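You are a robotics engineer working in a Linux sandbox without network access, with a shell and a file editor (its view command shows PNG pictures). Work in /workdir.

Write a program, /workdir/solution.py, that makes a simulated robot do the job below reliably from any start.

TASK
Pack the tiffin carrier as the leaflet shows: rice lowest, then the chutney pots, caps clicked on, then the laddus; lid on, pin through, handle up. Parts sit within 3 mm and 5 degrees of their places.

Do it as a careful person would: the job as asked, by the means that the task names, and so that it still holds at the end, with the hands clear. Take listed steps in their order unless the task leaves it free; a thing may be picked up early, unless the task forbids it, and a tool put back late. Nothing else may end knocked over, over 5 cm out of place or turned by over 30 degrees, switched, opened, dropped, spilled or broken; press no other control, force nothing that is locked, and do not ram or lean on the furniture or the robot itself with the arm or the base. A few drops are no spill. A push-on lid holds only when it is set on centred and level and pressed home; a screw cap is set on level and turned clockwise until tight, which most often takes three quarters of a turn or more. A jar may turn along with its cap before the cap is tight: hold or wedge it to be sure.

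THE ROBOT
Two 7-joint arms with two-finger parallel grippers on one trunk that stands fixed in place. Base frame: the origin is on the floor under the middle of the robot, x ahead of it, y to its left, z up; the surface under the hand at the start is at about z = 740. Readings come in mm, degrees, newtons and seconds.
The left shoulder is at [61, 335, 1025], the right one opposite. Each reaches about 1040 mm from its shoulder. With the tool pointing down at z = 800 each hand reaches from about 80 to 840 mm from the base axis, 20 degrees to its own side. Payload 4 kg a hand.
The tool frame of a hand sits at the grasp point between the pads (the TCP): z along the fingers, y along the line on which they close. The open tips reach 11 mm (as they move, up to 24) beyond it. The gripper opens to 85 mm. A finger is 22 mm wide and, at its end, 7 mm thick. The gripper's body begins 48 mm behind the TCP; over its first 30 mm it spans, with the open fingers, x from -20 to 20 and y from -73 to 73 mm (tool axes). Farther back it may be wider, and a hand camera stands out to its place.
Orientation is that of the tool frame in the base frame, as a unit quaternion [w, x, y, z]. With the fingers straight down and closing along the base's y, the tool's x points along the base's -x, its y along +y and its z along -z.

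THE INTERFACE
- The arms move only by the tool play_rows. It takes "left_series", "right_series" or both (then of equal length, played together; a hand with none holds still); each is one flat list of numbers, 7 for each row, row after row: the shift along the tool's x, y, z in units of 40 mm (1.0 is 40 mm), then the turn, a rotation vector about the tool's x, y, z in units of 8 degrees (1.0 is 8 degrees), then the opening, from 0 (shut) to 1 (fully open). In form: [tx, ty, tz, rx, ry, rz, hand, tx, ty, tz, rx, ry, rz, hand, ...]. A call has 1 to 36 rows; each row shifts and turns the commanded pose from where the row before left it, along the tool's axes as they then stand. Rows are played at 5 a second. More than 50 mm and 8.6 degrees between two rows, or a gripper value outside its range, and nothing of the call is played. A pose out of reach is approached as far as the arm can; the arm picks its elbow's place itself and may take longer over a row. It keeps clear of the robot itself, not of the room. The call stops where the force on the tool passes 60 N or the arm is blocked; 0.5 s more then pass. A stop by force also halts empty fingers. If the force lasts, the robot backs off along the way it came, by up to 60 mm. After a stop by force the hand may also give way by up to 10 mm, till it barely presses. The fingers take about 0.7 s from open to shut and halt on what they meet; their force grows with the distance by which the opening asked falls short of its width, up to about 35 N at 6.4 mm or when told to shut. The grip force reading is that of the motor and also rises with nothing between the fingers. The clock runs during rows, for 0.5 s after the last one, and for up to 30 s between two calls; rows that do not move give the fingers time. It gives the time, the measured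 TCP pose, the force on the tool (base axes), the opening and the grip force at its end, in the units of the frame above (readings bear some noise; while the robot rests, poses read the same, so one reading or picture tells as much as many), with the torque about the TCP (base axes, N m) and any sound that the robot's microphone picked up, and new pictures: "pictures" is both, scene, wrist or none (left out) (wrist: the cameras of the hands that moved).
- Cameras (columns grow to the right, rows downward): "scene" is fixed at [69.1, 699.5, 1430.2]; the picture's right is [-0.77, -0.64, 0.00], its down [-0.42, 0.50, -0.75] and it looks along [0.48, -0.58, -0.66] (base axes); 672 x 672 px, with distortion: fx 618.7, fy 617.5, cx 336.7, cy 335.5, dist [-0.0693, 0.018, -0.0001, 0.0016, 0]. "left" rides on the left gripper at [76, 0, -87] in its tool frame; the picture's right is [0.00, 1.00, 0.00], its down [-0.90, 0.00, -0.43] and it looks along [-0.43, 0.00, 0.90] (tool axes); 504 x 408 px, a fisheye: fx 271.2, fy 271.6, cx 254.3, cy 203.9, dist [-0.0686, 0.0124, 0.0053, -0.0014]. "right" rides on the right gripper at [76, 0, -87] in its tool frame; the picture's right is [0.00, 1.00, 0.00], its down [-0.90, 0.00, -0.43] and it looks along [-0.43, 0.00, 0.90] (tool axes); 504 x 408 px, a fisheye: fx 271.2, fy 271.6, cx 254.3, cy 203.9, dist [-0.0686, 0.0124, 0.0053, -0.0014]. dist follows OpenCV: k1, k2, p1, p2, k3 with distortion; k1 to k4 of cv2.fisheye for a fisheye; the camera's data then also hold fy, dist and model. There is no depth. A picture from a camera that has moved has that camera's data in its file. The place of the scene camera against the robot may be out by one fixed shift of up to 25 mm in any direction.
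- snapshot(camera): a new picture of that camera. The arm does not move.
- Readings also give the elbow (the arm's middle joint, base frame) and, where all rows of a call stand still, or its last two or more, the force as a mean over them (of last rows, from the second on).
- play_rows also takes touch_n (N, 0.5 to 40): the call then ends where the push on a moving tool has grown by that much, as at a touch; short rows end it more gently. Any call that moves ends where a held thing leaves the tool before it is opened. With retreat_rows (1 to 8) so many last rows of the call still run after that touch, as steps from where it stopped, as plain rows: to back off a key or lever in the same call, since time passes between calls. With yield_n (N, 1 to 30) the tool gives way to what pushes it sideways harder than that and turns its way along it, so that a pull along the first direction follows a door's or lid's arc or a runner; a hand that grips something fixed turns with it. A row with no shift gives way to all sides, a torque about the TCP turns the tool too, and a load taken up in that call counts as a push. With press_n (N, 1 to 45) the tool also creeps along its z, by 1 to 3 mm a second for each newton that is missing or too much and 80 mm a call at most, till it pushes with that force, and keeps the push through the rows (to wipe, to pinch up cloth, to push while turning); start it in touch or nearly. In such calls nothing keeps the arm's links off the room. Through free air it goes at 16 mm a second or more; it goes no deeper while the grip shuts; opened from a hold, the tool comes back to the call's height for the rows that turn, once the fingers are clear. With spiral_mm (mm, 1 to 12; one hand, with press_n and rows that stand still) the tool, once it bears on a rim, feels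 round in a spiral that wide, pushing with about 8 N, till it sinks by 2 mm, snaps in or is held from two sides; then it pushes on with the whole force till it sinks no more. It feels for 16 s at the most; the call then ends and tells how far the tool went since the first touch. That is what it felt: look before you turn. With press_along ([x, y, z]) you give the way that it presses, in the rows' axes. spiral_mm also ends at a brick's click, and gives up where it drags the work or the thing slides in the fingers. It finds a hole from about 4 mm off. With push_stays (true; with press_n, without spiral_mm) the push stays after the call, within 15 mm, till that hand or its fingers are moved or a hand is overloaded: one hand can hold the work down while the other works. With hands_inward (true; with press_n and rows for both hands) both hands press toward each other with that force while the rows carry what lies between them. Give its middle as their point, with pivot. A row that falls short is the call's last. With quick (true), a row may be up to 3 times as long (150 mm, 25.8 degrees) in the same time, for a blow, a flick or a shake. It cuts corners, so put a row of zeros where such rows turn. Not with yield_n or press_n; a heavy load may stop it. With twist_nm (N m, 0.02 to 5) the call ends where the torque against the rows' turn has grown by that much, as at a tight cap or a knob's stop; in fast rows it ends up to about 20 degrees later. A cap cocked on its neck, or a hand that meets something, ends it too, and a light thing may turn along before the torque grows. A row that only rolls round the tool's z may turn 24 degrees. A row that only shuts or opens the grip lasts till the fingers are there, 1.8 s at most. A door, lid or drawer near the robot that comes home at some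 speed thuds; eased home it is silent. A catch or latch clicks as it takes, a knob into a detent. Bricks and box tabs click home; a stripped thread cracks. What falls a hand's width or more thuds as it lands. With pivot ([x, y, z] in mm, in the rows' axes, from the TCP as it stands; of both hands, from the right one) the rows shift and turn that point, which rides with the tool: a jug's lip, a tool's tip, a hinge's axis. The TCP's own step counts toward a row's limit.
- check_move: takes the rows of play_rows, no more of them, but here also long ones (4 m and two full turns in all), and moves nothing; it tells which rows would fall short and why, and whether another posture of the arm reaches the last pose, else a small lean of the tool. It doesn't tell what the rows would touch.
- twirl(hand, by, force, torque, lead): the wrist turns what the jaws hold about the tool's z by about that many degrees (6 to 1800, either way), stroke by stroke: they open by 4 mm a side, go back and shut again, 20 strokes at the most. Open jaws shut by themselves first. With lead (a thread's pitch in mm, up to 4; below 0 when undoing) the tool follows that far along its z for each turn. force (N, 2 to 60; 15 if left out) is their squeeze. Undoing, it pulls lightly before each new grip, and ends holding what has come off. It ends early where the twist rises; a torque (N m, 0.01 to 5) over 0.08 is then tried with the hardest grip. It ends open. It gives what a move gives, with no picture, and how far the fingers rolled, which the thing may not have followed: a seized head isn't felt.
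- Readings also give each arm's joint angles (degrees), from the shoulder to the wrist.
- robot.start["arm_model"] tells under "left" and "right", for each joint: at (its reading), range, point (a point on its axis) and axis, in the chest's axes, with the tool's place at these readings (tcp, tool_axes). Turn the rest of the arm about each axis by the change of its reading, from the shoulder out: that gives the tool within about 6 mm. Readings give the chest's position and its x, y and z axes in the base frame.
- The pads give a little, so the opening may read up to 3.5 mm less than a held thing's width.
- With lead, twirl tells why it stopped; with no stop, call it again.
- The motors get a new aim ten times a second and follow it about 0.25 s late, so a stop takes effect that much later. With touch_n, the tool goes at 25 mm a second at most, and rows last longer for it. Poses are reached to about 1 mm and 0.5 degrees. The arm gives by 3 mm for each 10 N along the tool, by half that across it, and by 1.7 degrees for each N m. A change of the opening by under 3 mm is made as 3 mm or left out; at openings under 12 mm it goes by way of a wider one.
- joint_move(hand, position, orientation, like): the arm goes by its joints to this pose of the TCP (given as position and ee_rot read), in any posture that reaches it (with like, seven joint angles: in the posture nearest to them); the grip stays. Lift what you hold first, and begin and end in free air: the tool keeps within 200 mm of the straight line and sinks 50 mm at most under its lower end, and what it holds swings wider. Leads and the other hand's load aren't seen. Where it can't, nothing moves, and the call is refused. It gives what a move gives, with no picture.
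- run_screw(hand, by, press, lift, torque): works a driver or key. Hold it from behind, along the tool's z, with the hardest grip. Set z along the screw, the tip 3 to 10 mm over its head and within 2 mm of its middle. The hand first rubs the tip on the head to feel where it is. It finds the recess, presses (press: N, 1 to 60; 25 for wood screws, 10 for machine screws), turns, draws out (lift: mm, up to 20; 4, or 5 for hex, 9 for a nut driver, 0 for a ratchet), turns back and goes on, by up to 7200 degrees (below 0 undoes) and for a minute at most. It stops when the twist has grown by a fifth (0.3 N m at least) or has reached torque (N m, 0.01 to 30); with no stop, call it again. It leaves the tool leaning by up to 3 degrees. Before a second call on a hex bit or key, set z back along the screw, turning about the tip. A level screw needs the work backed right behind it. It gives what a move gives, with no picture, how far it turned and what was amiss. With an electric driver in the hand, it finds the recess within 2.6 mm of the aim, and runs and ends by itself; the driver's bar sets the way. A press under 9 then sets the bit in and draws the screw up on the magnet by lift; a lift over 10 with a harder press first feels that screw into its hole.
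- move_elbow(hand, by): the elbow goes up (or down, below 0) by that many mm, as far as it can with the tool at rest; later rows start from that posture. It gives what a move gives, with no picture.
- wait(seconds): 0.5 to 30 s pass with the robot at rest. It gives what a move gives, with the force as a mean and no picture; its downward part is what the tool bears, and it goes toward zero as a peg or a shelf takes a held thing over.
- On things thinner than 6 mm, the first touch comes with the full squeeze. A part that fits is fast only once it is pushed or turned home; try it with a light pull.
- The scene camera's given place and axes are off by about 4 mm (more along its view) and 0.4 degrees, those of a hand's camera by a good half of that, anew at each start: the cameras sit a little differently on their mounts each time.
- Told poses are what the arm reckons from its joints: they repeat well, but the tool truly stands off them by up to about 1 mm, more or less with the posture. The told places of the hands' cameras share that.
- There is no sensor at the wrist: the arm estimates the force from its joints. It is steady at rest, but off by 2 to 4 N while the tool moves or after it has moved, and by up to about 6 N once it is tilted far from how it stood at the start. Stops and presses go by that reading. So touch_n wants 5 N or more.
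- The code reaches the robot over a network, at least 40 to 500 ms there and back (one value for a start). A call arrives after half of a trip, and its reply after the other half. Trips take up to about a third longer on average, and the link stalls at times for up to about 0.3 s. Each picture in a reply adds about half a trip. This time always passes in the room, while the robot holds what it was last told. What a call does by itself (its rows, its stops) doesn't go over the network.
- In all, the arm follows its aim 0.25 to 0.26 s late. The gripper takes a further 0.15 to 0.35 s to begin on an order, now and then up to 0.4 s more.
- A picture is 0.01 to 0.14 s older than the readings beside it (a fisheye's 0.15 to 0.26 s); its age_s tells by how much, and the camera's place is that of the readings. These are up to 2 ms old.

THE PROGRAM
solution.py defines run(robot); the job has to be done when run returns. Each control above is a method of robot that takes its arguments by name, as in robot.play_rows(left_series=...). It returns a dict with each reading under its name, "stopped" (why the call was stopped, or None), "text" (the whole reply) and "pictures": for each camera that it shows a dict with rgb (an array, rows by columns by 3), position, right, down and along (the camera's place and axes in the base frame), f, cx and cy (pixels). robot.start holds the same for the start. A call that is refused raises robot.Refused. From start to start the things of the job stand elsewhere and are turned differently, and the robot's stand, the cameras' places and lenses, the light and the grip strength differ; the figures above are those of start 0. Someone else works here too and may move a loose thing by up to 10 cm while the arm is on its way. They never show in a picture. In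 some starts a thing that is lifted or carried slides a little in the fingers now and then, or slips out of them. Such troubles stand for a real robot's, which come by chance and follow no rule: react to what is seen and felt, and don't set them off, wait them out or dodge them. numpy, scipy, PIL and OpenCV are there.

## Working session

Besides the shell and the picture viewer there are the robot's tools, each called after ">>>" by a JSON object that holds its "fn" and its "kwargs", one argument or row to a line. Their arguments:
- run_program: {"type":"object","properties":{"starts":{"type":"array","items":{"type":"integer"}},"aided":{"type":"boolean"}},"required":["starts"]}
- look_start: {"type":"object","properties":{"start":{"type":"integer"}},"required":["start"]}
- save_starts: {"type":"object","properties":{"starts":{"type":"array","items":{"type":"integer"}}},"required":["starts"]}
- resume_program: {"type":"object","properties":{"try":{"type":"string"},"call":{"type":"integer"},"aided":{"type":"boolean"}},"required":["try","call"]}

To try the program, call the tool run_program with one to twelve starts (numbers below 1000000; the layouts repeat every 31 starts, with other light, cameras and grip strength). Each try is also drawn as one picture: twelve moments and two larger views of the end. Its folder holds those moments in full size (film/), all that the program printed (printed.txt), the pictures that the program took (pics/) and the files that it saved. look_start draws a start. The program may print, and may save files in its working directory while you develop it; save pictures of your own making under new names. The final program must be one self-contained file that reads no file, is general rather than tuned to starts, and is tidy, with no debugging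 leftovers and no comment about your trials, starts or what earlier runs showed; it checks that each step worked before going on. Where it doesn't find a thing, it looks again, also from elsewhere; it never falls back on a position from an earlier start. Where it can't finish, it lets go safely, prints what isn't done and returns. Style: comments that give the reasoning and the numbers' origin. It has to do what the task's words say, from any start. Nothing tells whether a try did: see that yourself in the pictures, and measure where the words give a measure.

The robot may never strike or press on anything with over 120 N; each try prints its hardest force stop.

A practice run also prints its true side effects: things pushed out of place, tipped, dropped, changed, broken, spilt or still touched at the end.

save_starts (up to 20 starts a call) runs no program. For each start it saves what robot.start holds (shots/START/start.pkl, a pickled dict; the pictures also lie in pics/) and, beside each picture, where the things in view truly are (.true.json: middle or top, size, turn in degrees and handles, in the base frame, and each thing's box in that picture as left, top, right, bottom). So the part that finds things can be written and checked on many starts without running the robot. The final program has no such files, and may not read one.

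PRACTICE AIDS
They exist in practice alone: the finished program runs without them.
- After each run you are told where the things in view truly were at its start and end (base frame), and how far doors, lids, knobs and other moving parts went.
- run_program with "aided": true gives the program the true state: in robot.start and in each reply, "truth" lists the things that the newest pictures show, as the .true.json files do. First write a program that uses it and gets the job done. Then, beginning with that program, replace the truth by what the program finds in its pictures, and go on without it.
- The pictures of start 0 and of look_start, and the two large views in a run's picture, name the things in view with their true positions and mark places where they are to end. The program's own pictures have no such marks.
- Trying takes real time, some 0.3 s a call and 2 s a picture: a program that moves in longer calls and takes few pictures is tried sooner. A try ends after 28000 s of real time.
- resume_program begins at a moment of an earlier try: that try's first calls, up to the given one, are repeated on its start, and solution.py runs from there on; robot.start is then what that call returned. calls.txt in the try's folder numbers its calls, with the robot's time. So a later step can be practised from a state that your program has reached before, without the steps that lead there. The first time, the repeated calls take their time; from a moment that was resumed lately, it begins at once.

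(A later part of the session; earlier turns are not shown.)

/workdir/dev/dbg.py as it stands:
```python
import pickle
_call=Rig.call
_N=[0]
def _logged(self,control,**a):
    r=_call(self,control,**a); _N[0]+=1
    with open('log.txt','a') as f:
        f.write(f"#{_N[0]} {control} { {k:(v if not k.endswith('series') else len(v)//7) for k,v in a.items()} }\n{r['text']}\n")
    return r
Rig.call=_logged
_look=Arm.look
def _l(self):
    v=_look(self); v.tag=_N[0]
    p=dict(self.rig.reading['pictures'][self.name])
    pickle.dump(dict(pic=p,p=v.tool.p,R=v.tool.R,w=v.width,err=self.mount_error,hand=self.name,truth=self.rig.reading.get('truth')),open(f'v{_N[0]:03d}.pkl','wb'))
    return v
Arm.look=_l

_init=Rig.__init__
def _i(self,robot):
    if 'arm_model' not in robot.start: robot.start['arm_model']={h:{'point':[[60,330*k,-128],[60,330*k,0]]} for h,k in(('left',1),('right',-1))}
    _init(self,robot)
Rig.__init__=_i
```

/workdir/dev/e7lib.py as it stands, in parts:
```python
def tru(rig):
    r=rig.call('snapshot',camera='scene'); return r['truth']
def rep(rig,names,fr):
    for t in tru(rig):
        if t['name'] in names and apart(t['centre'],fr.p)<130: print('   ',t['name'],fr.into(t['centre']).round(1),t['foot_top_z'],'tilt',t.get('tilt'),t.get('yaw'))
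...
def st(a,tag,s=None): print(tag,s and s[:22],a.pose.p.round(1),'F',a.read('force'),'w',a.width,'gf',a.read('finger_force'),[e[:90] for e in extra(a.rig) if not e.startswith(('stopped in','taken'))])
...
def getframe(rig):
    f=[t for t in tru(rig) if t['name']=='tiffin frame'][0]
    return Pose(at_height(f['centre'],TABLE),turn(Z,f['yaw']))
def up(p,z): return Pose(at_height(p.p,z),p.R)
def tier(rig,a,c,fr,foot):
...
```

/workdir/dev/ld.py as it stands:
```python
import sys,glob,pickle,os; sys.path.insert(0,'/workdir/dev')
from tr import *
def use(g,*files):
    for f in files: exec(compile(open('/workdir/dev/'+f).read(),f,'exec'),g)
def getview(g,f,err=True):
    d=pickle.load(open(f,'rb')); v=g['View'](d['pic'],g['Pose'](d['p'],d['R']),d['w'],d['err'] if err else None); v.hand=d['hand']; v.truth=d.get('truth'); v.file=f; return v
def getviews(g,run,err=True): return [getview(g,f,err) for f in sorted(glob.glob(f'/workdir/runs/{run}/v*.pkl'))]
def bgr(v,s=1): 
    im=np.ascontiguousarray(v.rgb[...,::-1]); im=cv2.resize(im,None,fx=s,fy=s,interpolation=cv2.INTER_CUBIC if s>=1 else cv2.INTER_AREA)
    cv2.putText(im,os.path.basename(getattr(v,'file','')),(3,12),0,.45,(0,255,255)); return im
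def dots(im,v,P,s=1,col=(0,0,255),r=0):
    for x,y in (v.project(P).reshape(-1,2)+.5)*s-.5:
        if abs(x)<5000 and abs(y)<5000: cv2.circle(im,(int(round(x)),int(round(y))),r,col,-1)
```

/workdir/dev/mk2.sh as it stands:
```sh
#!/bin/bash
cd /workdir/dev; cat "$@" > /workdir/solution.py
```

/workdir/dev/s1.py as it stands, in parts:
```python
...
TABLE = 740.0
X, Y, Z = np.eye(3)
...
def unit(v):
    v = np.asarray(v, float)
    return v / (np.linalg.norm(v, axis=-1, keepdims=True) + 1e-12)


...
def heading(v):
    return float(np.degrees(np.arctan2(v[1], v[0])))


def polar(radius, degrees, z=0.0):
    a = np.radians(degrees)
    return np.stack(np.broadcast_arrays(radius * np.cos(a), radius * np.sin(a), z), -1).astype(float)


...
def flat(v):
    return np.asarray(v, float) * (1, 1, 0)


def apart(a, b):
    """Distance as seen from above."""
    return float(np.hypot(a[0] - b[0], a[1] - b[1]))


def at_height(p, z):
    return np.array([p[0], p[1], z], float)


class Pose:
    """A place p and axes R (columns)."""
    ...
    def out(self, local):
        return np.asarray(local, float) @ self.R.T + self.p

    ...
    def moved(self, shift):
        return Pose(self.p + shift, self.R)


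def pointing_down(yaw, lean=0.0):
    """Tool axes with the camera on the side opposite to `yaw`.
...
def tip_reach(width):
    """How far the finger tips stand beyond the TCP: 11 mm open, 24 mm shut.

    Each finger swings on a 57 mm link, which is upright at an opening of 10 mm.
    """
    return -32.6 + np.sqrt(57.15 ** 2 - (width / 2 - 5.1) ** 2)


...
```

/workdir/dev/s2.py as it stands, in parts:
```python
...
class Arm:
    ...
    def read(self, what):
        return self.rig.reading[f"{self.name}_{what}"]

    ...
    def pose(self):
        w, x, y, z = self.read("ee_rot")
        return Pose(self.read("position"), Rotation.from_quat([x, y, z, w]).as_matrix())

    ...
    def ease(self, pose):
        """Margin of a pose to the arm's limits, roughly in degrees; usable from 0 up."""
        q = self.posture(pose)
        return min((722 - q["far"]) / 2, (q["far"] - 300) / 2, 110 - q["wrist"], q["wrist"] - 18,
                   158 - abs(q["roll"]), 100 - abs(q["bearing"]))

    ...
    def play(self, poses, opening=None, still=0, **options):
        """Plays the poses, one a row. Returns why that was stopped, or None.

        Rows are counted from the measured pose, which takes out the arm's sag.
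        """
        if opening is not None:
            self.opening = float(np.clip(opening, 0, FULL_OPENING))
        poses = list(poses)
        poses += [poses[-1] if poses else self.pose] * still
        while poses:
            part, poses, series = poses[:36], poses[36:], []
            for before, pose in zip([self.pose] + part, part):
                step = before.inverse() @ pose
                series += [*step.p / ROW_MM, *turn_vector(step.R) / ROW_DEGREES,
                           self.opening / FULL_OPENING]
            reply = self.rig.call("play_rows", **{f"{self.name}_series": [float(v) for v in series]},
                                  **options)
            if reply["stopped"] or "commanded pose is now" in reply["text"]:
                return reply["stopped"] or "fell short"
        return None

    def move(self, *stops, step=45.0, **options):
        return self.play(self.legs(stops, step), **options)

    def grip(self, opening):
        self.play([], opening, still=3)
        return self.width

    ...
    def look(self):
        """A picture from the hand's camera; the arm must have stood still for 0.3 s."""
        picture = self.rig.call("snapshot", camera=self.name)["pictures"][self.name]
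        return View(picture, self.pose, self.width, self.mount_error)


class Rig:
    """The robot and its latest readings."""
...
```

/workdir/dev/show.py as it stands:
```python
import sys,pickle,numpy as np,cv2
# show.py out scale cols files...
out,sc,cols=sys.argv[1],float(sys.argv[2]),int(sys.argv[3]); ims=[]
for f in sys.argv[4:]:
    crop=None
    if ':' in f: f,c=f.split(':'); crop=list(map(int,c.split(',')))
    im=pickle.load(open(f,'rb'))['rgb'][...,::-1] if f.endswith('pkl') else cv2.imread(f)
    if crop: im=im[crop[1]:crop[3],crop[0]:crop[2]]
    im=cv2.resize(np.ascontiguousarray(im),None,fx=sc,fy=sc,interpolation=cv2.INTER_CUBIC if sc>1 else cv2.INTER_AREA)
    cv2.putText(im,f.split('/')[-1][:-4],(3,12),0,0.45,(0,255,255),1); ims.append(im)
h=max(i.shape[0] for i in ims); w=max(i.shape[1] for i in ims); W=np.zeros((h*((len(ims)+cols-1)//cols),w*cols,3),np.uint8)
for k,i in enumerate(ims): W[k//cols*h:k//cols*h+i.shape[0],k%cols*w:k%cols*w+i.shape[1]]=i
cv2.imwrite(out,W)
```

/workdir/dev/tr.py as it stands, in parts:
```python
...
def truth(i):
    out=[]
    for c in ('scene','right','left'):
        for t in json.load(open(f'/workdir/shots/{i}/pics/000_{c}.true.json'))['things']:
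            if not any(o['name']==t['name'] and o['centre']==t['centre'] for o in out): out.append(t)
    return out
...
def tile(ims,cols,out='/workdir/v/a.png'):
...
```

>>> {"fn": "resume_program", "kwargs": {
  "try": "011_start1",
  "call": 96,
  "aided": true
}}

```text
start 1: the program ran to its end; ended at 299 s after 70 calls; force stops 0; side effects: none; picture: runs/013_start1/film.png
truly, at the start (base frame, mm): tiffin frame middle [573.0, -39.0, 843.0], turned -93.0 degrees; rice tier middle [515.0, 140.0, 767.0], turned 180.0 degrees; tiffin tier middle [769.0, 151.0, 767.0], turned -77.0 degrees; tiffin tier middle [704.0, 408.0, 767.0], turned -95.0 degrees; chutney pot middle [447.0, -38.0, 755.0], turned -170.0 degrees; chutney pot middle [567.0, -329.0, 755.0], turned 81.0 degrees; chutney pot middle [524.0, -451.0, 755.0], turned 95.0 degrees; laddu middle [725.0, -98.0, 759.0], turned 90.0 degrees; laddu middle [670.0, -533.0, 759.0], turned -157.0 degrees; laddu middle [523.0, -168.0, 759.0], turned -15.0 degrees; laddu middle [740.0, -433.0, 759.0], turned -172.0 degrees; tiffin lid middle [502.0, 398.0, 755.0], turned -149.0 degrees; locking pin middle [747.0, -317.0, 746.0], turned 42.0 degrees; blue pot cap middle [608.0, -172.0, 745.0], turned -42.0 degrees; blue pot cap middle [510.0, -249.0, 745.0], turned -107.0 degrees; blue pot cap middle [427.0, -416.0, 745.0], turned 75.0 degrees
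truly, at the end (base frame, mm): tiffin frame middle [574.0, -36.0, 843.0], turned -92.0 degrees; rice tier middle [576.0, -37.0, 771.0], turned -158.0 degrees; tiffin tier middle [574.0, -37.0, 821.0], turned -63.0 degrees; tiffin tier middle [704.0, 408.0, 767.0], turned -95.0 degrees; chutney pot middle [601.0, -39.0, 814.0], turned 161.0 degrees; chutney pot middle [561.0, -61.0, 814.0], turned 43.0 degrees; laddu middle [725.0, -98.0, 759.0], turned 90.0 degrees; laddu middle [670.0, -533.0, 759.0], turned -157.0 degrees; laddu middle [523.0, -168.0, 759.0], turned -15.0 degrees; laddu middle [740.0, -433.0, 759.0], turned -172.0 degrees; tiffin lid middle [502.0, 398.0, 755.0], turned -149.0 degrees; locking pin middle [747.0, -317.0, 746.0], turned 42.0 degrees; blue pot cap middle [608.0, -172.0, 745.0], turned -42.0 degrees; blue pot cap middle [558.0, -7.0, 827.0], turned -96.0 degrees; blue pot cap middle [492.0, -395.0, 745.0], turned 88.0 degrees; tiffin handle middle [658.0, -38.0, 925.0], turned to -100.0 degrees (shut -100.0, open 0.0)
truly, parts that move: tiffin handle turns from -100 (shut) to 0 (open) degrees: -100 at the start, -100 to -100 on the way, -100 at the end
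0.1] w 0.0 gf 27.5 []
hover None [604.6 -40.6 860.1] F [-0.5, 2.5, 0.2] w 0.0 gf 27.4 []
set stopped in row 15 (rig [604.7 -40.4 845.2] F [-1.0, 2.2, -0.2] w 0.0 gf 27.6 []
cap bottom 80.81567167920832
press10 None [605.2 -40.  845.1] F [-3.1, 0.4, 10.2] w 0.0 gf 23.8 []
cap bottom 80.7369490035478
press20 None [605.5 -39.6 845.1] F [-5.2, -0.9, 19.6] w 0.0 gf 24.3 []
cap bottom 80.75857412884204
press30 None [605.7 -39.5 845. ] F [-8.7, -3.1, 29.8] w 0.0 gf 23.6 []
cap bottom 80.67102591051798
press45 None [610.  -35.8 844.9] F [-7.2, -2.3, 44.4] w 0.0 gf 23.9 []
cap bottom 80.66505536888928
ease None [610.1 -35.7 844.9] F [-4.5, -0.5, 37.2] w 0.0 gf 23.8 []
open None [611.1 -35.5 845.2] F [-1.1, 0.9, -0.3] w 58.0 gf 0.1 []
down None [ 511.4 -254.7  764.5] F [1.1, 0.0, 0.4] w 72.0 gf 0.1 []
grip None [ 511.4 -255.2  764.6] F [1.0, 0.0, 0.6] w 52.4 gf 19.6 []
lift None [ 511.4 -254.3  824.7] F [0.8, 2.7, -0.3] w 52.4 gf 19.3 []
hover None [559.  -13.  860.1] F [-0.9, -0.2, 0.6] w 52.0 gf 18.9 []
set stopped in row 8 (righ [559.7 -12.8 854.7] F [0.7, 0.8, 1.5] w 52.0 gf 18.8 []
cap bottom 90.29995035585546
press10 None [559.6 -12.5 848.7] F [-1.3, -1.7, 10.7] w 52.0 gf 19.0 []
cap bottom 84.30319009652669
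press20 None [560.2 -11.5 841.3] F [-2.3, -2.5, 19.9] w 52.0 gf 20.0 []
cap bottom 76.93586494213446
press30 None [560.9 -10.7 821.7] F [-3.0, -1.7, 27.0] w 51.6 gf 19.2 ['heard: snap']
cap bottom 57.314525107398595
press45 None [561.1 -10.4 821.4] F [-7.7, -5.3, 44.3] w 52.0 gf 20.2 []
cap bottom 56.99045404694493
ease None [561.3 -10.5 821.5] F [-5.9, -3.6, 36.7] w 52.0 gf 19.7 []
open None [562.  -10.8 821.8] F [-0.4, 0.7, 0.0] w 58.0 gf 0.0 []
down None [ 425.1 -411.4  764.9] F [-1.7, 1.3, 4.9] w 72.0 gf 0.2 []
grip None [ 425.  -411.4  766.1] F [-0.4, 0.6, 5.8] w 0.0 gf 27.6 []
lift None [ 425.8 -410.8  822.5] F [-1.9, 0.9, -1.2] w 0.0 gf 27.5 []
hover None [557.5 -64.9 859.6] F [-0.2, 1.4, -1.2] w 0.0 gf 27.4 []
set stopped in row 13 (rig [558.7 -63.7 845. ] F [-0.2, 1.0, 0.5] w 0.0 gf 27.5 []
cap bottom 80.61655459426117
push stopped in row 18 (rig [559.8 -63.7 845. ] F [-0.6, 0.2, 0.5] w 0.0 gf 27.3 []
cap bottom 80.57994559844758
ease None [558.5 -63.6 850.1] F [-0.4, 0.5, -2.0] w 0.0 gf 27.3 []
open None [559.2 -63.9 850.3] F [-0.6, 1.6, -1.5] w 58.4 gf 0.1 []
    chutney pot [-1.5 28.  74. ] [799.0, 829.0] tilt 0 161.0
    chutney pot [ 22.6 -10.8  74. ] [799.0, 829.0] tilt 0 43.0
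    blue pot cap [-31.2 -16.7  87. ] [821.0, 832.0] tilt 0 -96.0
```

```bash
cd /workdir; head -4 runs/013_start1/printed.txt | cut -c1-260; python - <<'E'
import sys; sys.path.insert(0,'dev')
from ld import *
use(globals(),'s1.py','s3.py')
V=getviews(globals(),'013_start1')
print(len(V))
tile([bgr(v,.75) for v in V[0:3]+V[7:20]],4)
E
```

```text
down stopped in row 1 (righ [ 609.6 -177.1  833.4] F [-0.6, 2.3, -0.3] w 72.0 gf 0.1 []
grip None [ 608.9 -177.4  833. ] F [0.6, 1.1, 3.1] w 0.0 gf 26.8 []
lift None [ 609.9 -179.   822.9] F [0.1, -1.8, -0.1] w 0.0 gf 27.5 []
hover None [604.6 -40.6 860.1] F [-0.5, 2.5, 0.2] w 0.0 gf 27.4 []
24
```

View /workdir/v/a.png

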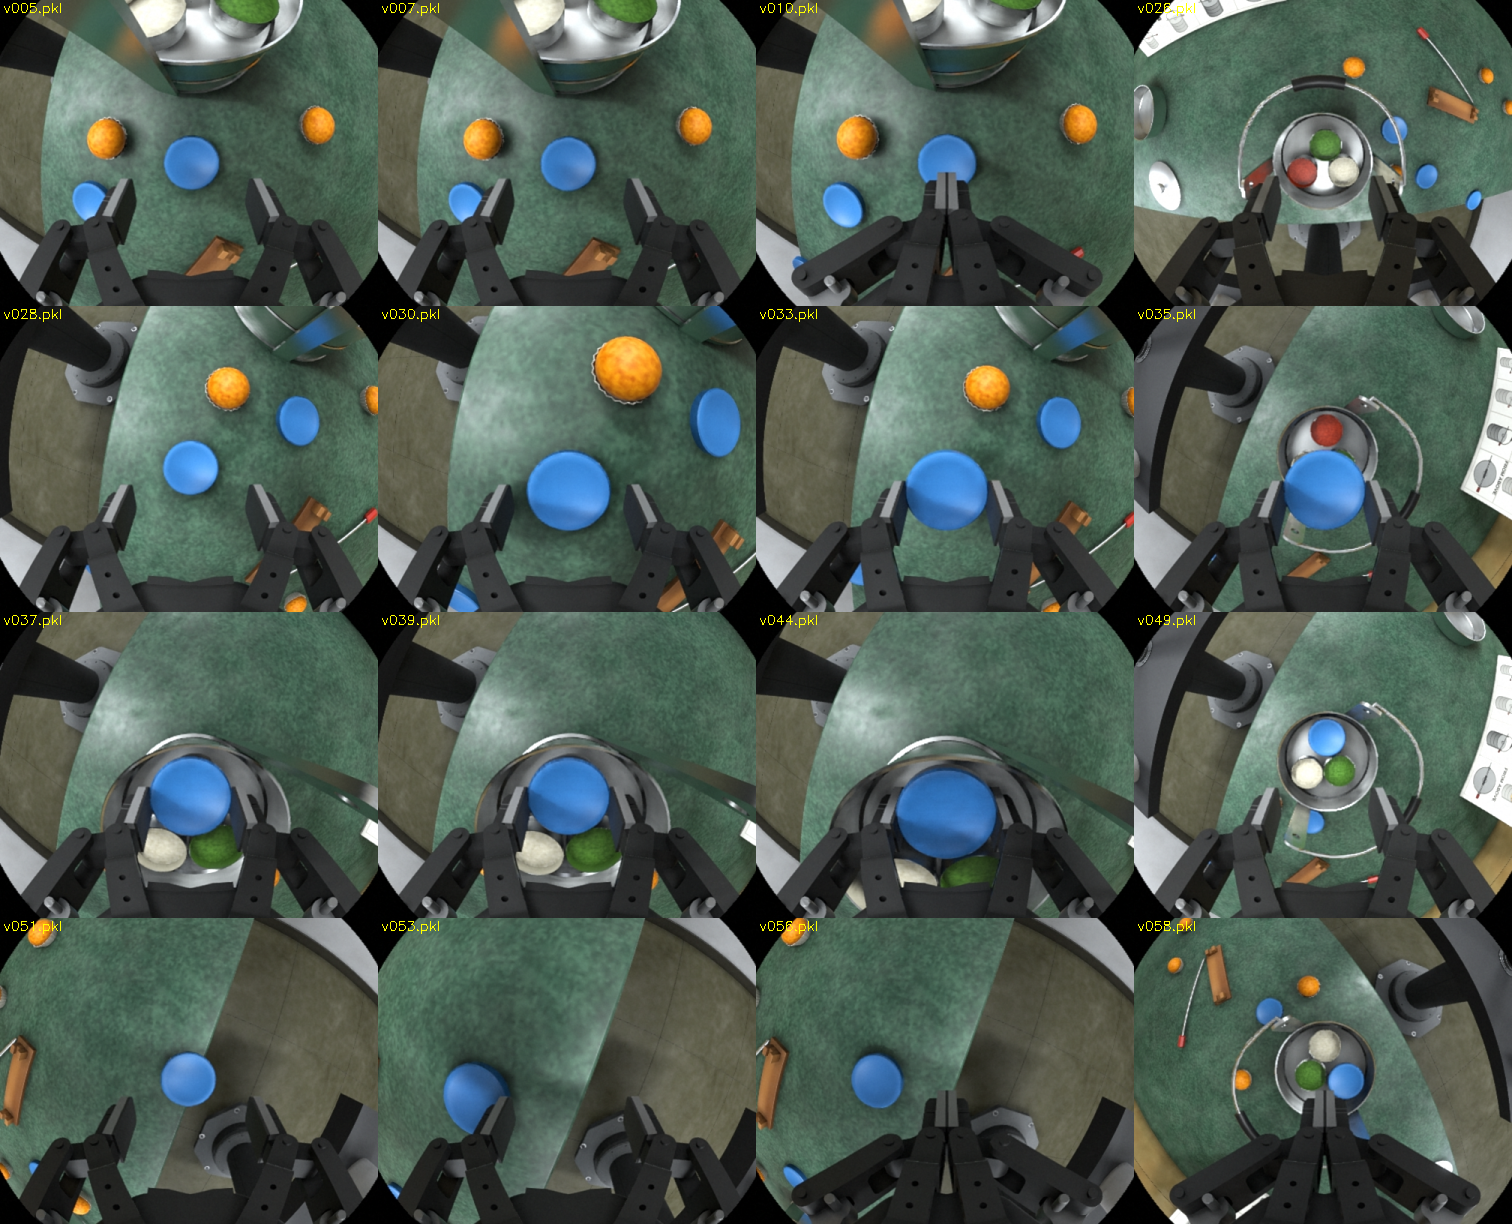

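```bash
cd /workdir
cat >> dev/e7lib.py <<'E'

def held(p,R,w,dz): 
    return Pose(np.array(p,float)+Z*dz-R[:,2]*tip_reach(w),R)
def near(rig,name,c):
    T=[t for t in rig.reading['truth'] if t['name']==name]
    return min(T,key=lambda t:apart(t['centre'],c))
def give(R): return [float(v) for v in unit((-Z@R)*(0.5,0.5,1))]
E
cat > dev/e9.py <<'E'
def run(robot):
    rig=Rig(robot); a=rig.right; T=tru(rig)
    fr=getframe(rig); names=('chutney pot','blue pot cap')
    for c,ang,pot,mode in (([510,-249],210,(-31.1,-18.7),0),([427,-416],330,(31,-17.4),1)):
        w=52; ztip=4.5; lean=-15
        R=pointing_down(-75 if ang==210 else 110,lean); g=held(at_height(c,TABLE),R,w,ztip)
        a.move(up(a.pose,1000),up(g,1000),g.moved(Z*25),opening=72,still=2); a.look()
        c2=near(rig,'blue pot cap',c)['centre']
        if apart(c,c2)>3: print('moved',c2); g=held(at_height(c2,TABLE),R,w,ztip); a.move(g.moved(Z*25))
        s=a.move(g,touch_n=8); st(a,'down',s); a.grip(0); st(a,'grip')
        fy=heading(fr.R[:,0]); t=held(fr.out([*pot,59+30]),pointing_down(fy+ang+180,lean),w,ztip)
        dirn=unit(Z-fr.R@polar(0.2 if ang!=90 else 0.1,ang))
        hi=t.moved(dirn*(1010-t.p[2])/dirn[2])
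        a.move(up(g,1010),hi,step=35,still=2)
        a.move(t.moved(dirn*20),step=15,still=2); a.move(t.moved(Z*5),step=5,still=2); a.look(); st(a,'hover')
        rep(rig,names,fr)
        zt=lambda: print('cap bottom',((a.pose.out([0,0,tip_reach(a.width)]))[2]-TABLE-ztip).round(1))
        s=a.move(t.moved(-Z*12),step=1.5,touch_n=6); st(a,'set',s); zt(); a.look()
        if mode==0:
            for n in (10,20,30,40):
                s=a.play([],still=8,press_n=n,press_along=give(a.pose.R)); st(a,f'press{n}',s); zt()
                if 'snap' in rig.reading['text']: break
            a.move(a.pose.moved(-a.pose.R@give(a.pose.R)*n*.28),step=4); st(a,'ease')
            a.grip(58)
        else:
            a.grip(58); a.move(a.pose.moved(Z*22),step=10); a.grip(0); a.look(); rep(rig,names,fr)
            p=held(fr.out([*pot,92]),a.pose.R,0,0); p=p.moved(flat(a.pose.R[:,0])*-11*np.sign(-a.pose.R[2,0]))
            a.move(p.moved(Z*14),step=5); s=a.move(p.moved(-Z*5),step=1.5,touch_n=6); st(a,'touch',s); zt();a.look()
            for n in (10,20,30,40):
                s=a.play([],still=8,press_n=n,press_along=give(a.pose.R)); st(a,f'press{n}',s); zt()
                if 'snap' in rig.reading['text']: break
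            a.move(a.pose.moved(-a.pose.R@give(a.pose.R)*n*.28),step=4); st(a,'ease')
        a.look()
        a.move(a.pose.moved(Z*20),step=10); a.move(hi,step=20,still=2); a.look()
    rep(rig,names,fr)
E
dev/mk2.sh s1.py s2.py s3.py dbg.py e7lib.py e9.py
```

```text
(no output)
```

>>> {"fn": "resume_program", "kwargs": {
  "try": "011_start1",
  "call": 96,
  "aided": true
}}

```text
start 1: the program ran to its end; ended at 256 s after 50 calls; force stops 0; side effects: none; picture: runs/014_start1/film.png
truly, at the start (base frame, mm): tiffin frame middle [573.0, -39.0, 843.0], turned -93.0 degrees; rice tier middle [515.0, 140.0, 767.0], turned 180.0 degrees; tiffin tier middle [769.0, 151.0, 767.0], turned -77.0 degrees; tiffin tier middle [704.0, 408.0, 767.0], turned -95.0 degrees; chutney pot middle [447.0, -38.0, 755.0], turned -170.0 degrees; chutney pot middle [567.0, -329.0, 755.0], turned 81.0 degrees; chutney pot middle [524.0, -451.0, 755.0], turned 95.0 degrees; laddu middle [725.0, -98.0, 759.0], turned 90.0 degrees; laddu middle [670.0, -533.0, 759.0], turned -157.0 degrees; laddu middle [523.0, -168.0, 759.0], turned -15.0 degrees; laddu middle [740.0, -433.0, 759.0], turned -172.0 degrees; tiffin lid middle [502.0, 398.0, 755.0], turned -149.0 degrees; locking pin middle [747.0, -317.0, 746.0], turned 42.0 degrees; blue pot cap middle [608.0, -172.0, 745.0], turned -42.0 degrees; blue pot cap middle [510.0, -249.0, 745.0], turned -107.0 degrees; blue pot cap middle [427.0, -416.0, 745.0], turned 75.0 degrees
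truly, at the end (base frame, mm): tiffin frame middle [573.0, -39.0, 843.0], turned -93.0 degrees; rice tier middle [574.0, -40.0, 770.0], turned -160.0 degrees; tiffin tier middle [573.0, -39.0, 820.0], turned -65.0 degrees; tiffin tier middle [704.0, 408.0, 767.0], turned -95.0 degrees; chutney pot middle [610.0, -41.0, 814.0], turned 166.0 degrees; chutney pot middle [553.0, -69.0, 814.0], turned 42.0 degrees; laddu middle [725.0, -98.0, 759.0], turned 90.0 degrees; laddu middle [670.0, -533.0, 759.0], turned -157.0 degrees; laddu middle [523.0, -168.0, 759.0], turned -15.0 degrees; laddu middle [740.0, -433.0, 759.0], turned -172.0 degrees; tiffin lid middle [502.0, 398.0, 755.0], turned -149.0 degrees; locking pin middle [747.0, -317.0, 746.0], turned 42.0 degrees; blue pot cap middle [608.0, -172.0, 745.0], turned -42.0 degrees; blue pot cap middle [557.0, -6.0, 827.0], turned -95.0 degrees; blue pot cap middle [553.0, -69.0, 827.0], turned 23.0 degrees; tiffin handle middle [656.0, -44.0, 925.0], turned to -100.0 degrees (shut -100.0, open 0.0)
truly, parts that move: tiffin handle turns from -100 (shut) to 0 (open) degrees: -100 at the start, -100 to -100 on the way, -100 at the end
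down None [ 510.8 -254.2  764.2] F [-0.2, 1.7, 0.2] w 72.0 gf 0.0 []
grip None [ 511.  -253.8  765.1] F [-0.1, 1.3, 0.1] w 52.4 gf 33.7 []
hover None [557.9 -11.8 858. ] F [0.0, 0.3, 0.9] w 52.4 gf 34.1 []
    chutney pot [ 0.1 37.1 74. ] [799.0, 829.0] tilt 0 167.0
    chutney pot [ 30.  -17.5  74. ] [799.0, 829.0] tilt 0 42.0
    blue pot cap [-30.1 -18.6  99. ] [833.0, 844.0] tilt 0 -95.0
set stopped in row 13 (rig [558.8 -11.7 847.4] F [-0.4, 0.5, 1.5] w 52.4 gf 33.5 []
cap bottom 83.1
press10 None [558.8 -11.3 847.1] F [-1.2, -0.1, 9.8] w 52.4 gf 33.6 []
cap bottom 82.8
press20 None [559.3 -10.3 846. ] F [-3.1, -3.4, 20.3] w 52.4 gf 34.4 ['heard: snap']
cap bottom 81.7
ease None [559.3 -10.3 846.1] F [-0.2, 0.9, 11.1] w 52.4 gf 34.4 []
down None [ 424.9 -410.8  764.7] F [-0.6, 1.2, 0.2] w 72.4 gf 0.0 []
grip None [ 424.8 -410.8  764.8] F [-0.6, 1.2, 0.2] w 52.4 gf 33.6 []
hover None [556.2 -64.9 858. ] F [1.3, 1.6, -0.3] w 52.4 gf 33.8 []
    chutney pot [ 0.1 37.1 74. ] [799.0, 829.0] tilt 0 166.0
    chutney pot [-32.1 -17.7  74. ] [799.0, 829.0] tilt 0 -96.0
    chutney pot [ 30.  -17.5  74. ] [799.0, 829.0] tilt 0 42.0
    blue pot cap [-32.1 -17.7  87. ] [821.0, 832.0] tilt 0 -95.0
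    blue pot cap [ 32.  -17.4  99. ] [833.0, 845.0] tilt 0 23.0
set stopped in row 12 (rig [557.  -64.1 847.2] F [0.3, 1.1, 1.8] w 52.0 gf 33.7 []
cap bottom 82.8
    chutney pot [ 0.1 37.1 74. ] [799.0, 829.0] tilt 0 166.0
    chutney pot [-32.1 -17.7  74. ] [799.0, 829.0] tilt 0 -96.0
    chutney pot [ 31.  -17.4  74. ] [799.0, 829.0] tilt 0 42.0
    blue pot cap [-32.1 -17.7  87. ] [821.0, 832.0] tilt 0 -95.0
    blue pot cap [ 31.  -17.4  88. ] [822.0, 833.0] tilt 0 23.0
touch stopped in row 11 (rig [552.4 -72.2 859.3] F [-0.7, -0.7, 1.7] w 0.0 gf 23.6 []
cap bottom 91.3
press10 None [552.6 -72.4 858.8] F [-1.3, -1.1, 10.1] w 0.0 gf 24.0 []
cap bottom 90.8
press20 None [552.5 -72.5 857.5] F [-3.0, -0.8, 21.0] w 0.0 gf 23.7 ['heard: snap']
cap bottom 89.4
ease None [552.3 -72.6 857.8] F [0.3, 0.4, 11.8] w 0.0 gf 24.4 []
    chutney pot [ 0.1 37.1 74. ] [799.0, 829.0] tilt 0 166.0
    chutney pot [ 31.  -18.4  74. ] [799.0, 829.0] tilt 0 42.0
    blue pot cap [-32.1 -17.7  87. ] [821.0, 832.0] tilt 0 -95.0
    blue pot cap [ 31.  -18.4  87. ] [821.0, 832.0] tilt 0 23.0
```

```bash
cd /workdir; cat runs/014_start1/printed.txt | head -22
```

```text
down None [ 510.8 -254.2  764.2] F [-0.2, 1.7, 0.2] w 72.0 gf 0.0 []
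grip None [ 511.  -253.8  765.1] F [-0.1, 1.3, 0.1] w 52.4 gf 33.7 []
hover None [557.9 -11.8 858. ] F [0.0, 0.3, 0.9] w 52.4 gf 34.1 []
    chutney pot [ 0.1 37.1 74. ] [799.0, 829.0] tilt 0 167.0
    chutney pot [ 30.  -17.5  74. ] [799.0, 829.0] tilt 0 42.0
    blue pot cap [-30.1 -18.6  99. ] [833.0, 844.0] tilt 0 -95.0
set stopped in row 13 (rig [558.8 -11.7 847.4] F [-0.4, 0.5, 1.5] w 52.4 gf 33.5 []
cap bottom 83.1
press10 None [558.8 -11.3 847.1] F [-1.2, -0.1, 9.8] w 52.4 gf 33.6 []
cap bottom 82.8
press20 None [559.3 -10.3 846. ] F [-3.1, -3.4, 20.3] w 52.4 gf 34.4 ['heard: snap']
cap bottom 81.7
ease None [559.3 -10.3 846.1] F [-0.2, 0.9, 11.1] w 52.4 gf 34.4 []
down None [ 424.9 -410.8  764.7] F [-0.6, 1.2, 0.2] w 72.4 gf 0.0 []
grip None [ 424.8 -410.8  764.8] F [-0.6, 1.2, 0.2] w 52.4 gf 33.6 []
hover None [556.2 -64.9 858. ] F [1.3, 1.6, -0.3] w 52.4 gf 33.8 []
    chutney pot [ 0.1 37.1 74. ] [799.0, 829.0] tilt 0 166.0
    chutney pot [-32.1 -17.7  74. ] [799.0, 829.0] tilt 0 -96.0
    chutney pot [ 30.  -17.5  74. ] [799.0, 829.0] tilt 0 42.0
    blue pot cap [-32.1 -17.7  87. ] [821.0, 832.0] tilt 0 -95.0
    blue pot cap [ 32.  -17.4  99. ] [833.0, 845.0] tilt 0 23.0
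set stopped in row 12 (rig [557.  -64.1 847.2] F [0.3, 1.1, 1.8] w 52.0 gf 33.7 []
```

```bash
cd /workdir
python - <<'E'
import sys; sys.path.insert(0,'dev')
from tr import *
for i in range(31):
    T=truth(i)
    print(i,[(t['centre'],t['yaw'],t['tilt']) for t in T if t['name']=='locking pin'],set(tuple(t['size']) for t in T if t['name']=='laddu'),set(t['tilt'] for t in T if t['name']!='locking pin'))
E
cat > dev/e10.py <<'E'
def run(robot):
    rig=Rig(robot); a=rig.right; l=rig.left; T=tru(rig)
    fr=getframe(rig); names=('laddu','tiffin frame','tiffin tier')
    a.move(up(a.pose,1050),Pose([400,-520,1100],pointing_down(240)))
    lp=l.pose
    tier(rig,l,np.array([704,408,767.]),fr,102.6)
    l.move(up(l.pose,1080),lp)
    for c,ang,pyaw,last in (([725,-98],45,-150,38),([523,-168],135,-160,37),([670,-533],225,-160,36),([740,-433],315,-160,34)):
        w=38; ztip=12; lean=-25
        R=pointing_down(pyaw,lean); g=held(at_height(c,TABLE),R,w,ztip)
        if ang==45: R=pointing_down(-100,lean); g=held(at_height(c,TABLE),R,w,ztip)
        a.move(up(a.pose,1010),up(g,1010),g.moved(Z*45),opening=60,still=2); a.look()
        c2=near(rig,'laddu',c)['centre']
        if apart(c,c2)>3: print('moved',c2); g=held(at_height(c2,TABLE),R,w,ztip); a.move(g.moved(Z*45))
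        s=a.move(g,touch_n=8); st(a,'down',s); a.look()
        for o in range(42,last-1,-1):
            a.grip(o); print(' ',o,a.width,a.read('finger_force'),end=';')
            if o>last: a.grip(47)
        print(); a.look()
        fy=heading(fr.R[:,0]); t=held(fr.out(polar(40,ang,109)),pointing_down(fy+ang+180,lean),w,ztip)
        dirn=unit(Z-fr.R@polar(0.2,ang))
        hi=t.moved(dirn*(1020-t.p[2])/dirn[2])
        print('ease',a.ease(t),a.ease(hi))
        a.move(up(g,1020),hi,step=30,still=2); a.look(); st(a,'hi')
        a.move(t.moved(dirn*10),step=12,still=2); a.look(); st(a,'hover')
        a.move(t.moved(Z*.5),step=4); st(a,'set'); rep(rig,('laddu',),fr)
        a.grip(46); a.move(a.pose.moved(Z*20),hi,step=15,still=2); a.look()
    rep(rig,names,fr)
E
sed -i 's/68\.3/67.3/g' dev/e7lib.py; dev/mk2.sh s1.py s2.py s3.py dbg.py e7lib.py e10.py
```

```text
0 [([832.0, -250.0, 746.0], 166.0, 95)] {(41.0, 39.0, 39.0)} {0}
1 [([747.0, -317.0, 746.0], 42.0, 95)] {(41.0, 39.0, 39.0)} {0}
2 [([794.0, -95.0, 746.0], 82.0, 5)] {(41.0, 39.0, 39.0)} {0}
3 [([551.0, -411.0, 746.0], -107.0, 95)] {(41.0, 39.0, 39.0)} {0}
4 [([807.0, -122.0, 746.0], -153.0, 95)] {(41.0, 39.0, 39.0)} {0}
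5 [([730.0, -303.0, 746.0], -87.0, 95)] {(41.0, 39.0, 39.0)} {0}
6 [([763.0, -231.0, 746.0], 75.0, 95)] {(41.0, 39.0, 39.0)} {0}
7 [([573.0, -391.0, 746.0], 173.0, 95)] {(41.0, 39.0, 39.0)} {0}
8 [([447.0, -207.0, 746.0], 91.0, 95)] {(41.0, 39.0, 39.0)} {0}
9 [([833.0, -163.0, 746.0], -105.0, 95)] {(41.0, 39.0, 39.0)} {0}
10 [([552.0, -804.0, 750.0], 129.0, 6)] {(41.0, 39.0, 39.0)} {0}
11 [([735.0, -15.0, 746.0], -87.0, 95)] {(41.0, 39.0, 39.0)} {0}
12 [([637.0, -272.0, 746.0], -17.0, 95)] {(41.0, 39.0, 39.0)} {0}
13 [([887.0, -222.0, 754.0], 143.0, 108)] {(41.0, 39.0, 39.0)} {0}
14 [([507.0, -190.0, 746.0], -92.0, 131)] {(41.0, 39.0, 39.0)} {0}
15 [([690.0, -314.0, 751.0], 103.0, 0)] {(41.0, 39.0, 39.0)} {0}
16 [([780.0, 13.0, 746.0], 55.0, 95)] {(41.0, 39.0, 39.0)} {0}
17 [([809.0, -94.0, 746.0], 128.0, 95)] {(41.0, 39.0, 39.0)} {0}
18 [([733.0, -251.0, 751.0], -173.0, 0)] {(41.0, 39.0, 39.0)} {0}
19 [([540.0, -266.0, 746.0], 20.0, 5)] {(41.0, 39.0, 39.0)} {0}
20 [([627.0, -12.0, 746.0], -5.0, 95)] {(41.0, 39.0, 39.0)} {0}
21 [([864.0, 5.0, 746.0], 141.0, 95)] {(41.0, 39.0, 39.0)} {0}
22 [([789.0, -448.0, 757.0], -175.0, 6)] {(41.0, 39.0, 39.0)} {0}
23 [([773.0, -197.0, 746.0], -135.0, 49)] {(41.0, 39.0, 39.0)} {0}
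24 [([837.0, -192.0, 746.0], -128.0, 95)] {(41.0, 39.0, 39.0)} {0}
25 [([366.0, -698.0, 762.0], -128.0, 0)] {(41.0, 39.0, 39.0)} {0}
26 [([850.0, -175.0, 746.0], 113.0, 95)] {(41.0, 39.0, 39.0)} {0}
27 [([760.0, -141.0, 746.0], -84.0, 5)] {(41.0, 39.0, 39.0)} {0}
28 [([743.0, -381.0, 746.0], 176.0, 95)] {(41.0, 39.0, 39.0)} {0}
29 [([752.0, -198.0, 746.0], -129.0, 95)] {(41.0, 39.0, 39.0)} {0}
30 [([881.0, -195.0, 746.0], 96.0, 95)] {(41.0, 39.0, 39.0)} {0}
```

>>> {"fn": "resume_program", "kwargs": {
  "try": "014_start1",
  "call": 146,
  "aided": true
}}

```text
start 1: the program crashed; ended at 286 s after 18 calls; force stops 0; side effects: tiffin upper is still touched; picture: runs/015_start1/film.png
truly, at the start (base frame, mm): tiffin frame middle [573.0, -39.0, 843.0], turned -93.0 degrees; rice tier middle [515.0, 140.0, 767.0], turned 180.0 degrees; tiffin tier middle [769.0, 151.0, 767.0], turned -77.0 degrees; tiffin tier middle [704.0, 408.0, 767.0], turned -95.0 degrees; chutney pot middle [447.0, -38.0, 755.0], turned -170.0 degrees; chutney pot middle [567.0, -329.0, 755.0], turned 81.0 degrees; chutney pot middle [524.0, -451.0, 755.0], turned 95.0 degrees; laddu middle [725.0, -98.0, 759.0], turned 90.0 degrees; laddu middle [670.0, -533.0, 759.0], turned -157.0 degrees; laddu middle [523.0, -168.0, 759.0], turned -15.0 degrees; laddu middle [740.0, -433.0, 759.0], turned -172.0 degrees; tiffin lid middle [502.0, 398.0, 755.0], turned -149.0 degrees; locking pin middle [747.0, -317.0, 746.0], turned 42.0 degrees; blue pot cap middle [608.0, -172.0, 745.0], turned -42.0 degrees; blue pot cap middle [510.0, -249.0, 745.0], turned -107.0 degrees; blue pot cap middle [427.0, -416.0, 745.0], turned 75.0 degrees
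truly, at the end (base frame, mm): tiffin frame middle [573.0, -39.0, 843.0], turned -93.0 degrees; rice tier middle [574.0, -40.0, 770.0], turned -160.0 degrees; tiffin tier middle [573.0, -39.0, 820.0], turned -65.0 degrees; tiffin tier middle [609.0, 76.0, 981.0], turned -98.0 degrees; chutney pot middle [610.0, -41.0, 814.0], turned 166.0 degrees; chutney pot middle [553.0, -69.0, 814.0], turned 42.0 degrees; laddu middle [725.0, -98.0, 759.0], turned 90.0 degrees; laddu middle [670.0, -533.0, 759.0], turned -157.0 degrees; laddu middle [523.0, -168.0, 759.0], turned -15.0 degrees; laddu middle [740.0, -433.0, 759.0], turned -172.0 degrees; tiffin lid middle [502.0, 398.0, 755.0], turned -149.0 degrees; locking pin middle [747.0, -317.0, 746.0], turned 42.0 degrees; blue pot cap middle [608.0, -172.0, 745.0], turned -42.0 degrees; blue pot cap middle [557.0, -6.0, 827.0], turned -95.0 degrees; blue pot cap middle [553.0, -69.0, 827.0], turned 23.0 degrees; tiffin handle middle [656.0, -44.0, 925.0], turned to -100.0 degrees (shut -100.0, open 0.0)
truly, parts that move: tiffin handle turns from -100 (shut) to 0 (open) degrees: -100 at the start, -100 to -100 on the way, -100 at the end
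down None [637.1 400.3 793.1] F [0.9, 1.5, -2.5] w 26.0 gf 0.0 []
grip None [637.3 400.3 793.1] F [0.9, 1.4, -2.2] w 3.6 gf 30.2 []
lift None [637.3 399.7 900. ] F [-0.8, -1.3, -2.0] w 3.6 gf 29.9 []
in hand [-117.7   29.9  241. ] 0 [953.0, 1009.0]
Traceback (most recent call last):
  File "solution.py", line 513, in run
    tier(rig,l,np.array([704,408,767.]),fr,102.6)
    ~~~~^^^^^^^^^^^^^^^^^^^^^^^^^^^^^^^^^^^^^^^^^
  File "solution.py", line 499, in tier
    s=a.move(t.moved(-Z*6),step=2,touch_n=6); st(a,'set',s); rep(rig,('rice tier','tiffin tier','tiffin frame'),fr)
  File "solution.py", line 269, in move
    return self.play(self.legs(stops, step), **options)
           ~~~~~~~~~^^^^^^^^^^^^^^^^^^^^^^^^^^^^^^^^^^^
  File "solution.py", line 262, in play
    reply = self.rig.call("play_rows", **{f"{self.name}_series": [float(v) for v in series]},
  File "solution.py", line 450, in _logged
    r=_call(self,control,**a); _N[0]+=1
  File "solution.py", line 298, in call
    reply = getattr(self.robot, control)(**arguments)
Refused: row 1 steps farther than a row can; nothing moved
```

```bash
cd /workdir; cat runs/015_start1/printed.txt | head -32 | cut -c1-250
```

```text
down None [637.1 400.3 793.1] F [0.9, 1.5, -2.5] w 26.0 gf 0.0 []
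grip None [637.3 400.3 793.1] F [0.9, 1.4, -2.2] w 3.6 gf 30.2 []
lift None [637.3 399.7 900. ] F [-0.8, -1.3, -2.0] w 3.6 gf 29.9 []
in hand [-117.7   29.9  241. ] 0 [953.0, 1009.0]
Traceback (most recent call last):
  File "solution.py", line 513, in run
    tier(rig,l,np.array([704,408,767.]),fr,102.6)
    ~~~~^^^^^^^^^^^^^^^^^^^^^^^^^^^^^^^^^^^^^^^^^
  File "solution.py", line 499, in tier
    s=a.move(t.moved(-Z*6),step=2,touch_n=6); st(a,'set',s); rep(rig,('rice tier','tiffin tier','tiffin frame'),fr)
  File "solution.py", line 269, in move
    return self.play(self.legs(stops, step), **options)
           ~~~~~~~~~^^^^^^^^^^^^^^^^^^^^^^^^^^^^^^^^^^^
  File "solution.py", line 262, in play
    reply = self.rig.call("play_rows", **{f"{self.name}_series": [float(v) for v in series]},
  File "solution.py", line 450, in _logged
    r=_call(self,control,**a); _N[0]+=1
  File "solution.py", line 298, in call
    reply = getattr(self.robot, control)(**arguments)
Refused: row 1 steps farther than a row can; nothing moved
```

```bash
cd /workdir; grep -E "^#|stopped|left_position|left_joint|commanded" runs/015_start1/log.txt | tail -32 | cut -c1-330
```

```text
#2 snapshot {'camera': 'scene'}
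#3 play_rows {'right_series': 28}
left_position: [389.4, 564.7, 1129.1]
left_joint angles: [-66.6, 17.0, -43.9, 75.9, 11.6, 91.7, 79.2]
#4 play_rows {'left_series': 33}
left_position: [637.2, 400.0, 880.1]
left_joint angles: [-10.0, 45.1, -5.7, 70.1, 4.4, 65.0, -93.0]
#5 snapshot {'camera': 'left'}
#6 play_rows {'left_series': 3, 'touch_n': 8}
left_position: [637.1, 400.3, 793.1]
left_joint angles: [-10.2, 51.5, -5.9, 74.8, 5.6, 54.0, -93.4]
#7 play_rows {'left_series': 3}
left_position: [637.3, 400.3, 793.1]
left_joint angles: [-10.2, 51.5, -5.9, 74.8, 5.6, 54.0, -93.4]
#8 snapshot {'camera': 'left'}
#9 play_rows {'left_series': 10}
left_position: [637.3, 399.7, 900.0]
left_joint angles: [-10.5, 44.2, -6.8, 68.2, 4.9, 68.1, -92.9]
#10 snapshot {'camera': 'left'}
#11 play_rows {'left_series': 24}
left_position: [541.5, 76.4, 1007.8]
left_joint angles: [21.4, 34.7, -11.5, 66.0, 6.2, 80.0, -122.1]
#12 snapshot {'camera': 'left'}
#13 snapshot {'camera': 'scene'}
#14 snapshot {'camera': 'scene'}
#15 play_rows {'left_series': 21}
left_position: [541.6, 76.3, 1007.8]
left_joint angles: [21.4, 34.7, -11.5, 66.1, 6.2, 79.9, -122.1]
#16 snapshot {'camera': 'left'}
#17 play_rows {'left_series': 36, 'touch_n': 6}
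left_position: [541.4, 76.3, 1007.9]
left_joint angles: [21.4, 34.7, -11.5, 66.0, 6.2, 80.0, -122.1]
```

```bash
cd /workdir; awk '/^#11 /,/^#12 /' runs/015_start1/log.txt | cut -c1-400; awk '/^#15 /,/^#16 /' runs/015_start1/log.txt | grep -vE "^(left|right)_"| cut -c1-400; awk '/^#17 /,/^#19 /' runs/015_start1/log.txt | grep -vE "^(left|right)_" | cut -c1-400; python dev/show.py v/a.png 1 2 runs/015_start1/film/11*.png runs/015_start1/film/10*.png
```

```text
#11 play_rows {'left_series': 24}
clock: 277.2
left_position: [541.5, 76.4, 1007.8]
left_ee_rot: [0.0, 0.706, 0.708, -0.004]
left_force: [0.7, 2.2, -4.7]
left_torque: [-0.27, 0.35, -0.09]
left_grip_width: 3.2
left_finger_force: 29.8
left_joint angles: [21.4, 34.7, -11.5, 66.0, 6.2, 80.0, -122.1]
left_elbow: [283.9, 247.9, 1372.0]
left hand out of reach, approached as far as the arm can: row 18 (row 18: the arm would meet the other arm; short by 17.0 mm and 0.0 degrees)
right_position: [573.9, -40.2, 1029.5]
right_ee_rot: [-0.11, -0.473, 0.872, -0.059]
right_force: [-1.5, -1.7, 0.0]
right_torque: [0.11, 0.07, 0.18]
right_grip_width: 85.2
right_finger_force: 0.1
right_joint angles: [32.9, 57.2, 3.7, 18.5, 3.6, 117.1, -152.4]
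right_elbow: [359.9, -142.2, 1252.0]
left joints allow a turn about the tool's z of: [30.0, 0.0]
chest position: [0.0, -0.1, 1024.7]
chest axes: [[1.0, -0.0001, 0.0], [0.0001, 1.0, 0.0], [0.0, 0.0, 1.0]]
#12 snapshot {'camera': 'left'}
#15 play_rows {'left_series': 21}
clock: 278.4
left hand out of reach, approached as far as the arm can: row 1 (row 1: the arm would meet the other arm; short by 7.0 mm and 0.0 degrees)
left joints allow a turn about the tool's z of: [30.0, 0.0]
chest position: [0.0, -0.1, 1024.7]
chest axes: [[1.0, 0.0, 0.0], [0.0, 1.0, 0.0], [0.0, 0.0, 1.0]]
#16 snapshot {'camera': 'left'}
#17 play_rows {'left_series': 36, 'touch_n': 6}
clock: 286.2
left joints allow a turn about the tool's z of: [30.0, 0.0]
chest position: [0.0, -0.1, 1024.7]
chest axes: [[1.0, 0.0, 0.0], [0.0, 1.0, 0.0], [0.0, 0.0, 1.0]]
```

View /workdir/v/a.png

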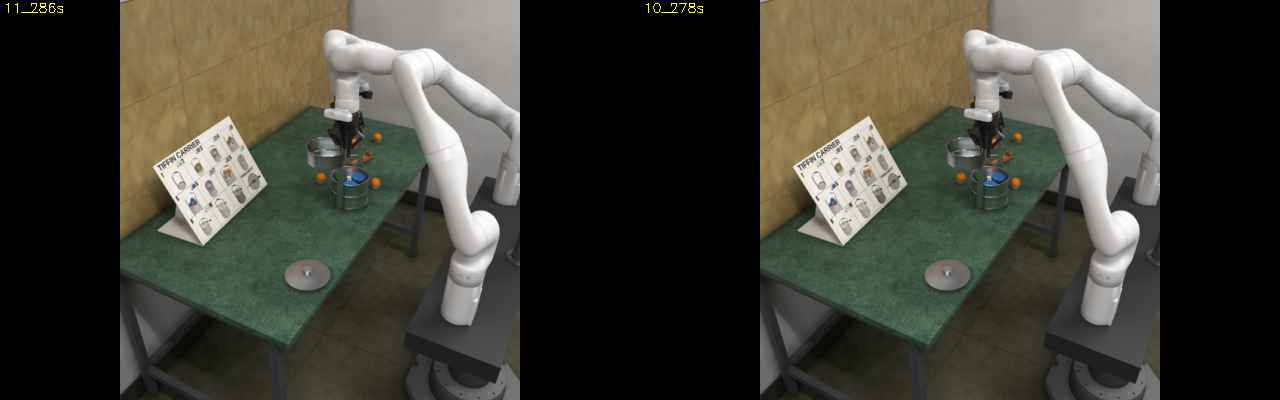

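```bash
cd /workdir; python - <<'E'
s=open('dev/s2.py').read()
s=s.replace('''"commanded pose is now" in reply["text"]:''','''"out of reach" in reply["text"]:''')
open('dev/s2.py','w').write(s)
s=open('dev/e10.py').read().replace("a.move(up(a.pose,1050),Pose([400,-520,1100],pointing_down(240)))","print(a.move(Pose([480,-150,1030],a.pose.R),Pose([400,-520,1100],pointing_down(240))))")
open('dev/e10.py','w').write(s)
E
grep -h "out of reach" runs/*/log.txt | cut -c1-200 | sort | uniq | head; dev/mk2.sh s1.py s2.py s3.py dbg.py e7lib.py e10.py
```

```text
left hand out of reach, approached as far as the arm can: row 1 (row 1: the arm would meet the other arm; short by 7.0 mm and 0.0 degrees)
left hand out of reach, approached as far as the arm can: row 18 (row 18: the arm would meet the other arm; short by 17.0 mm and 0.0 degrees)
right hand out of reach, approached as far as the arm can: row 2 (row 2: joint 6 at its end (1 is at the shoulder); short by 21.0 mm and 1.0 degrees)
```

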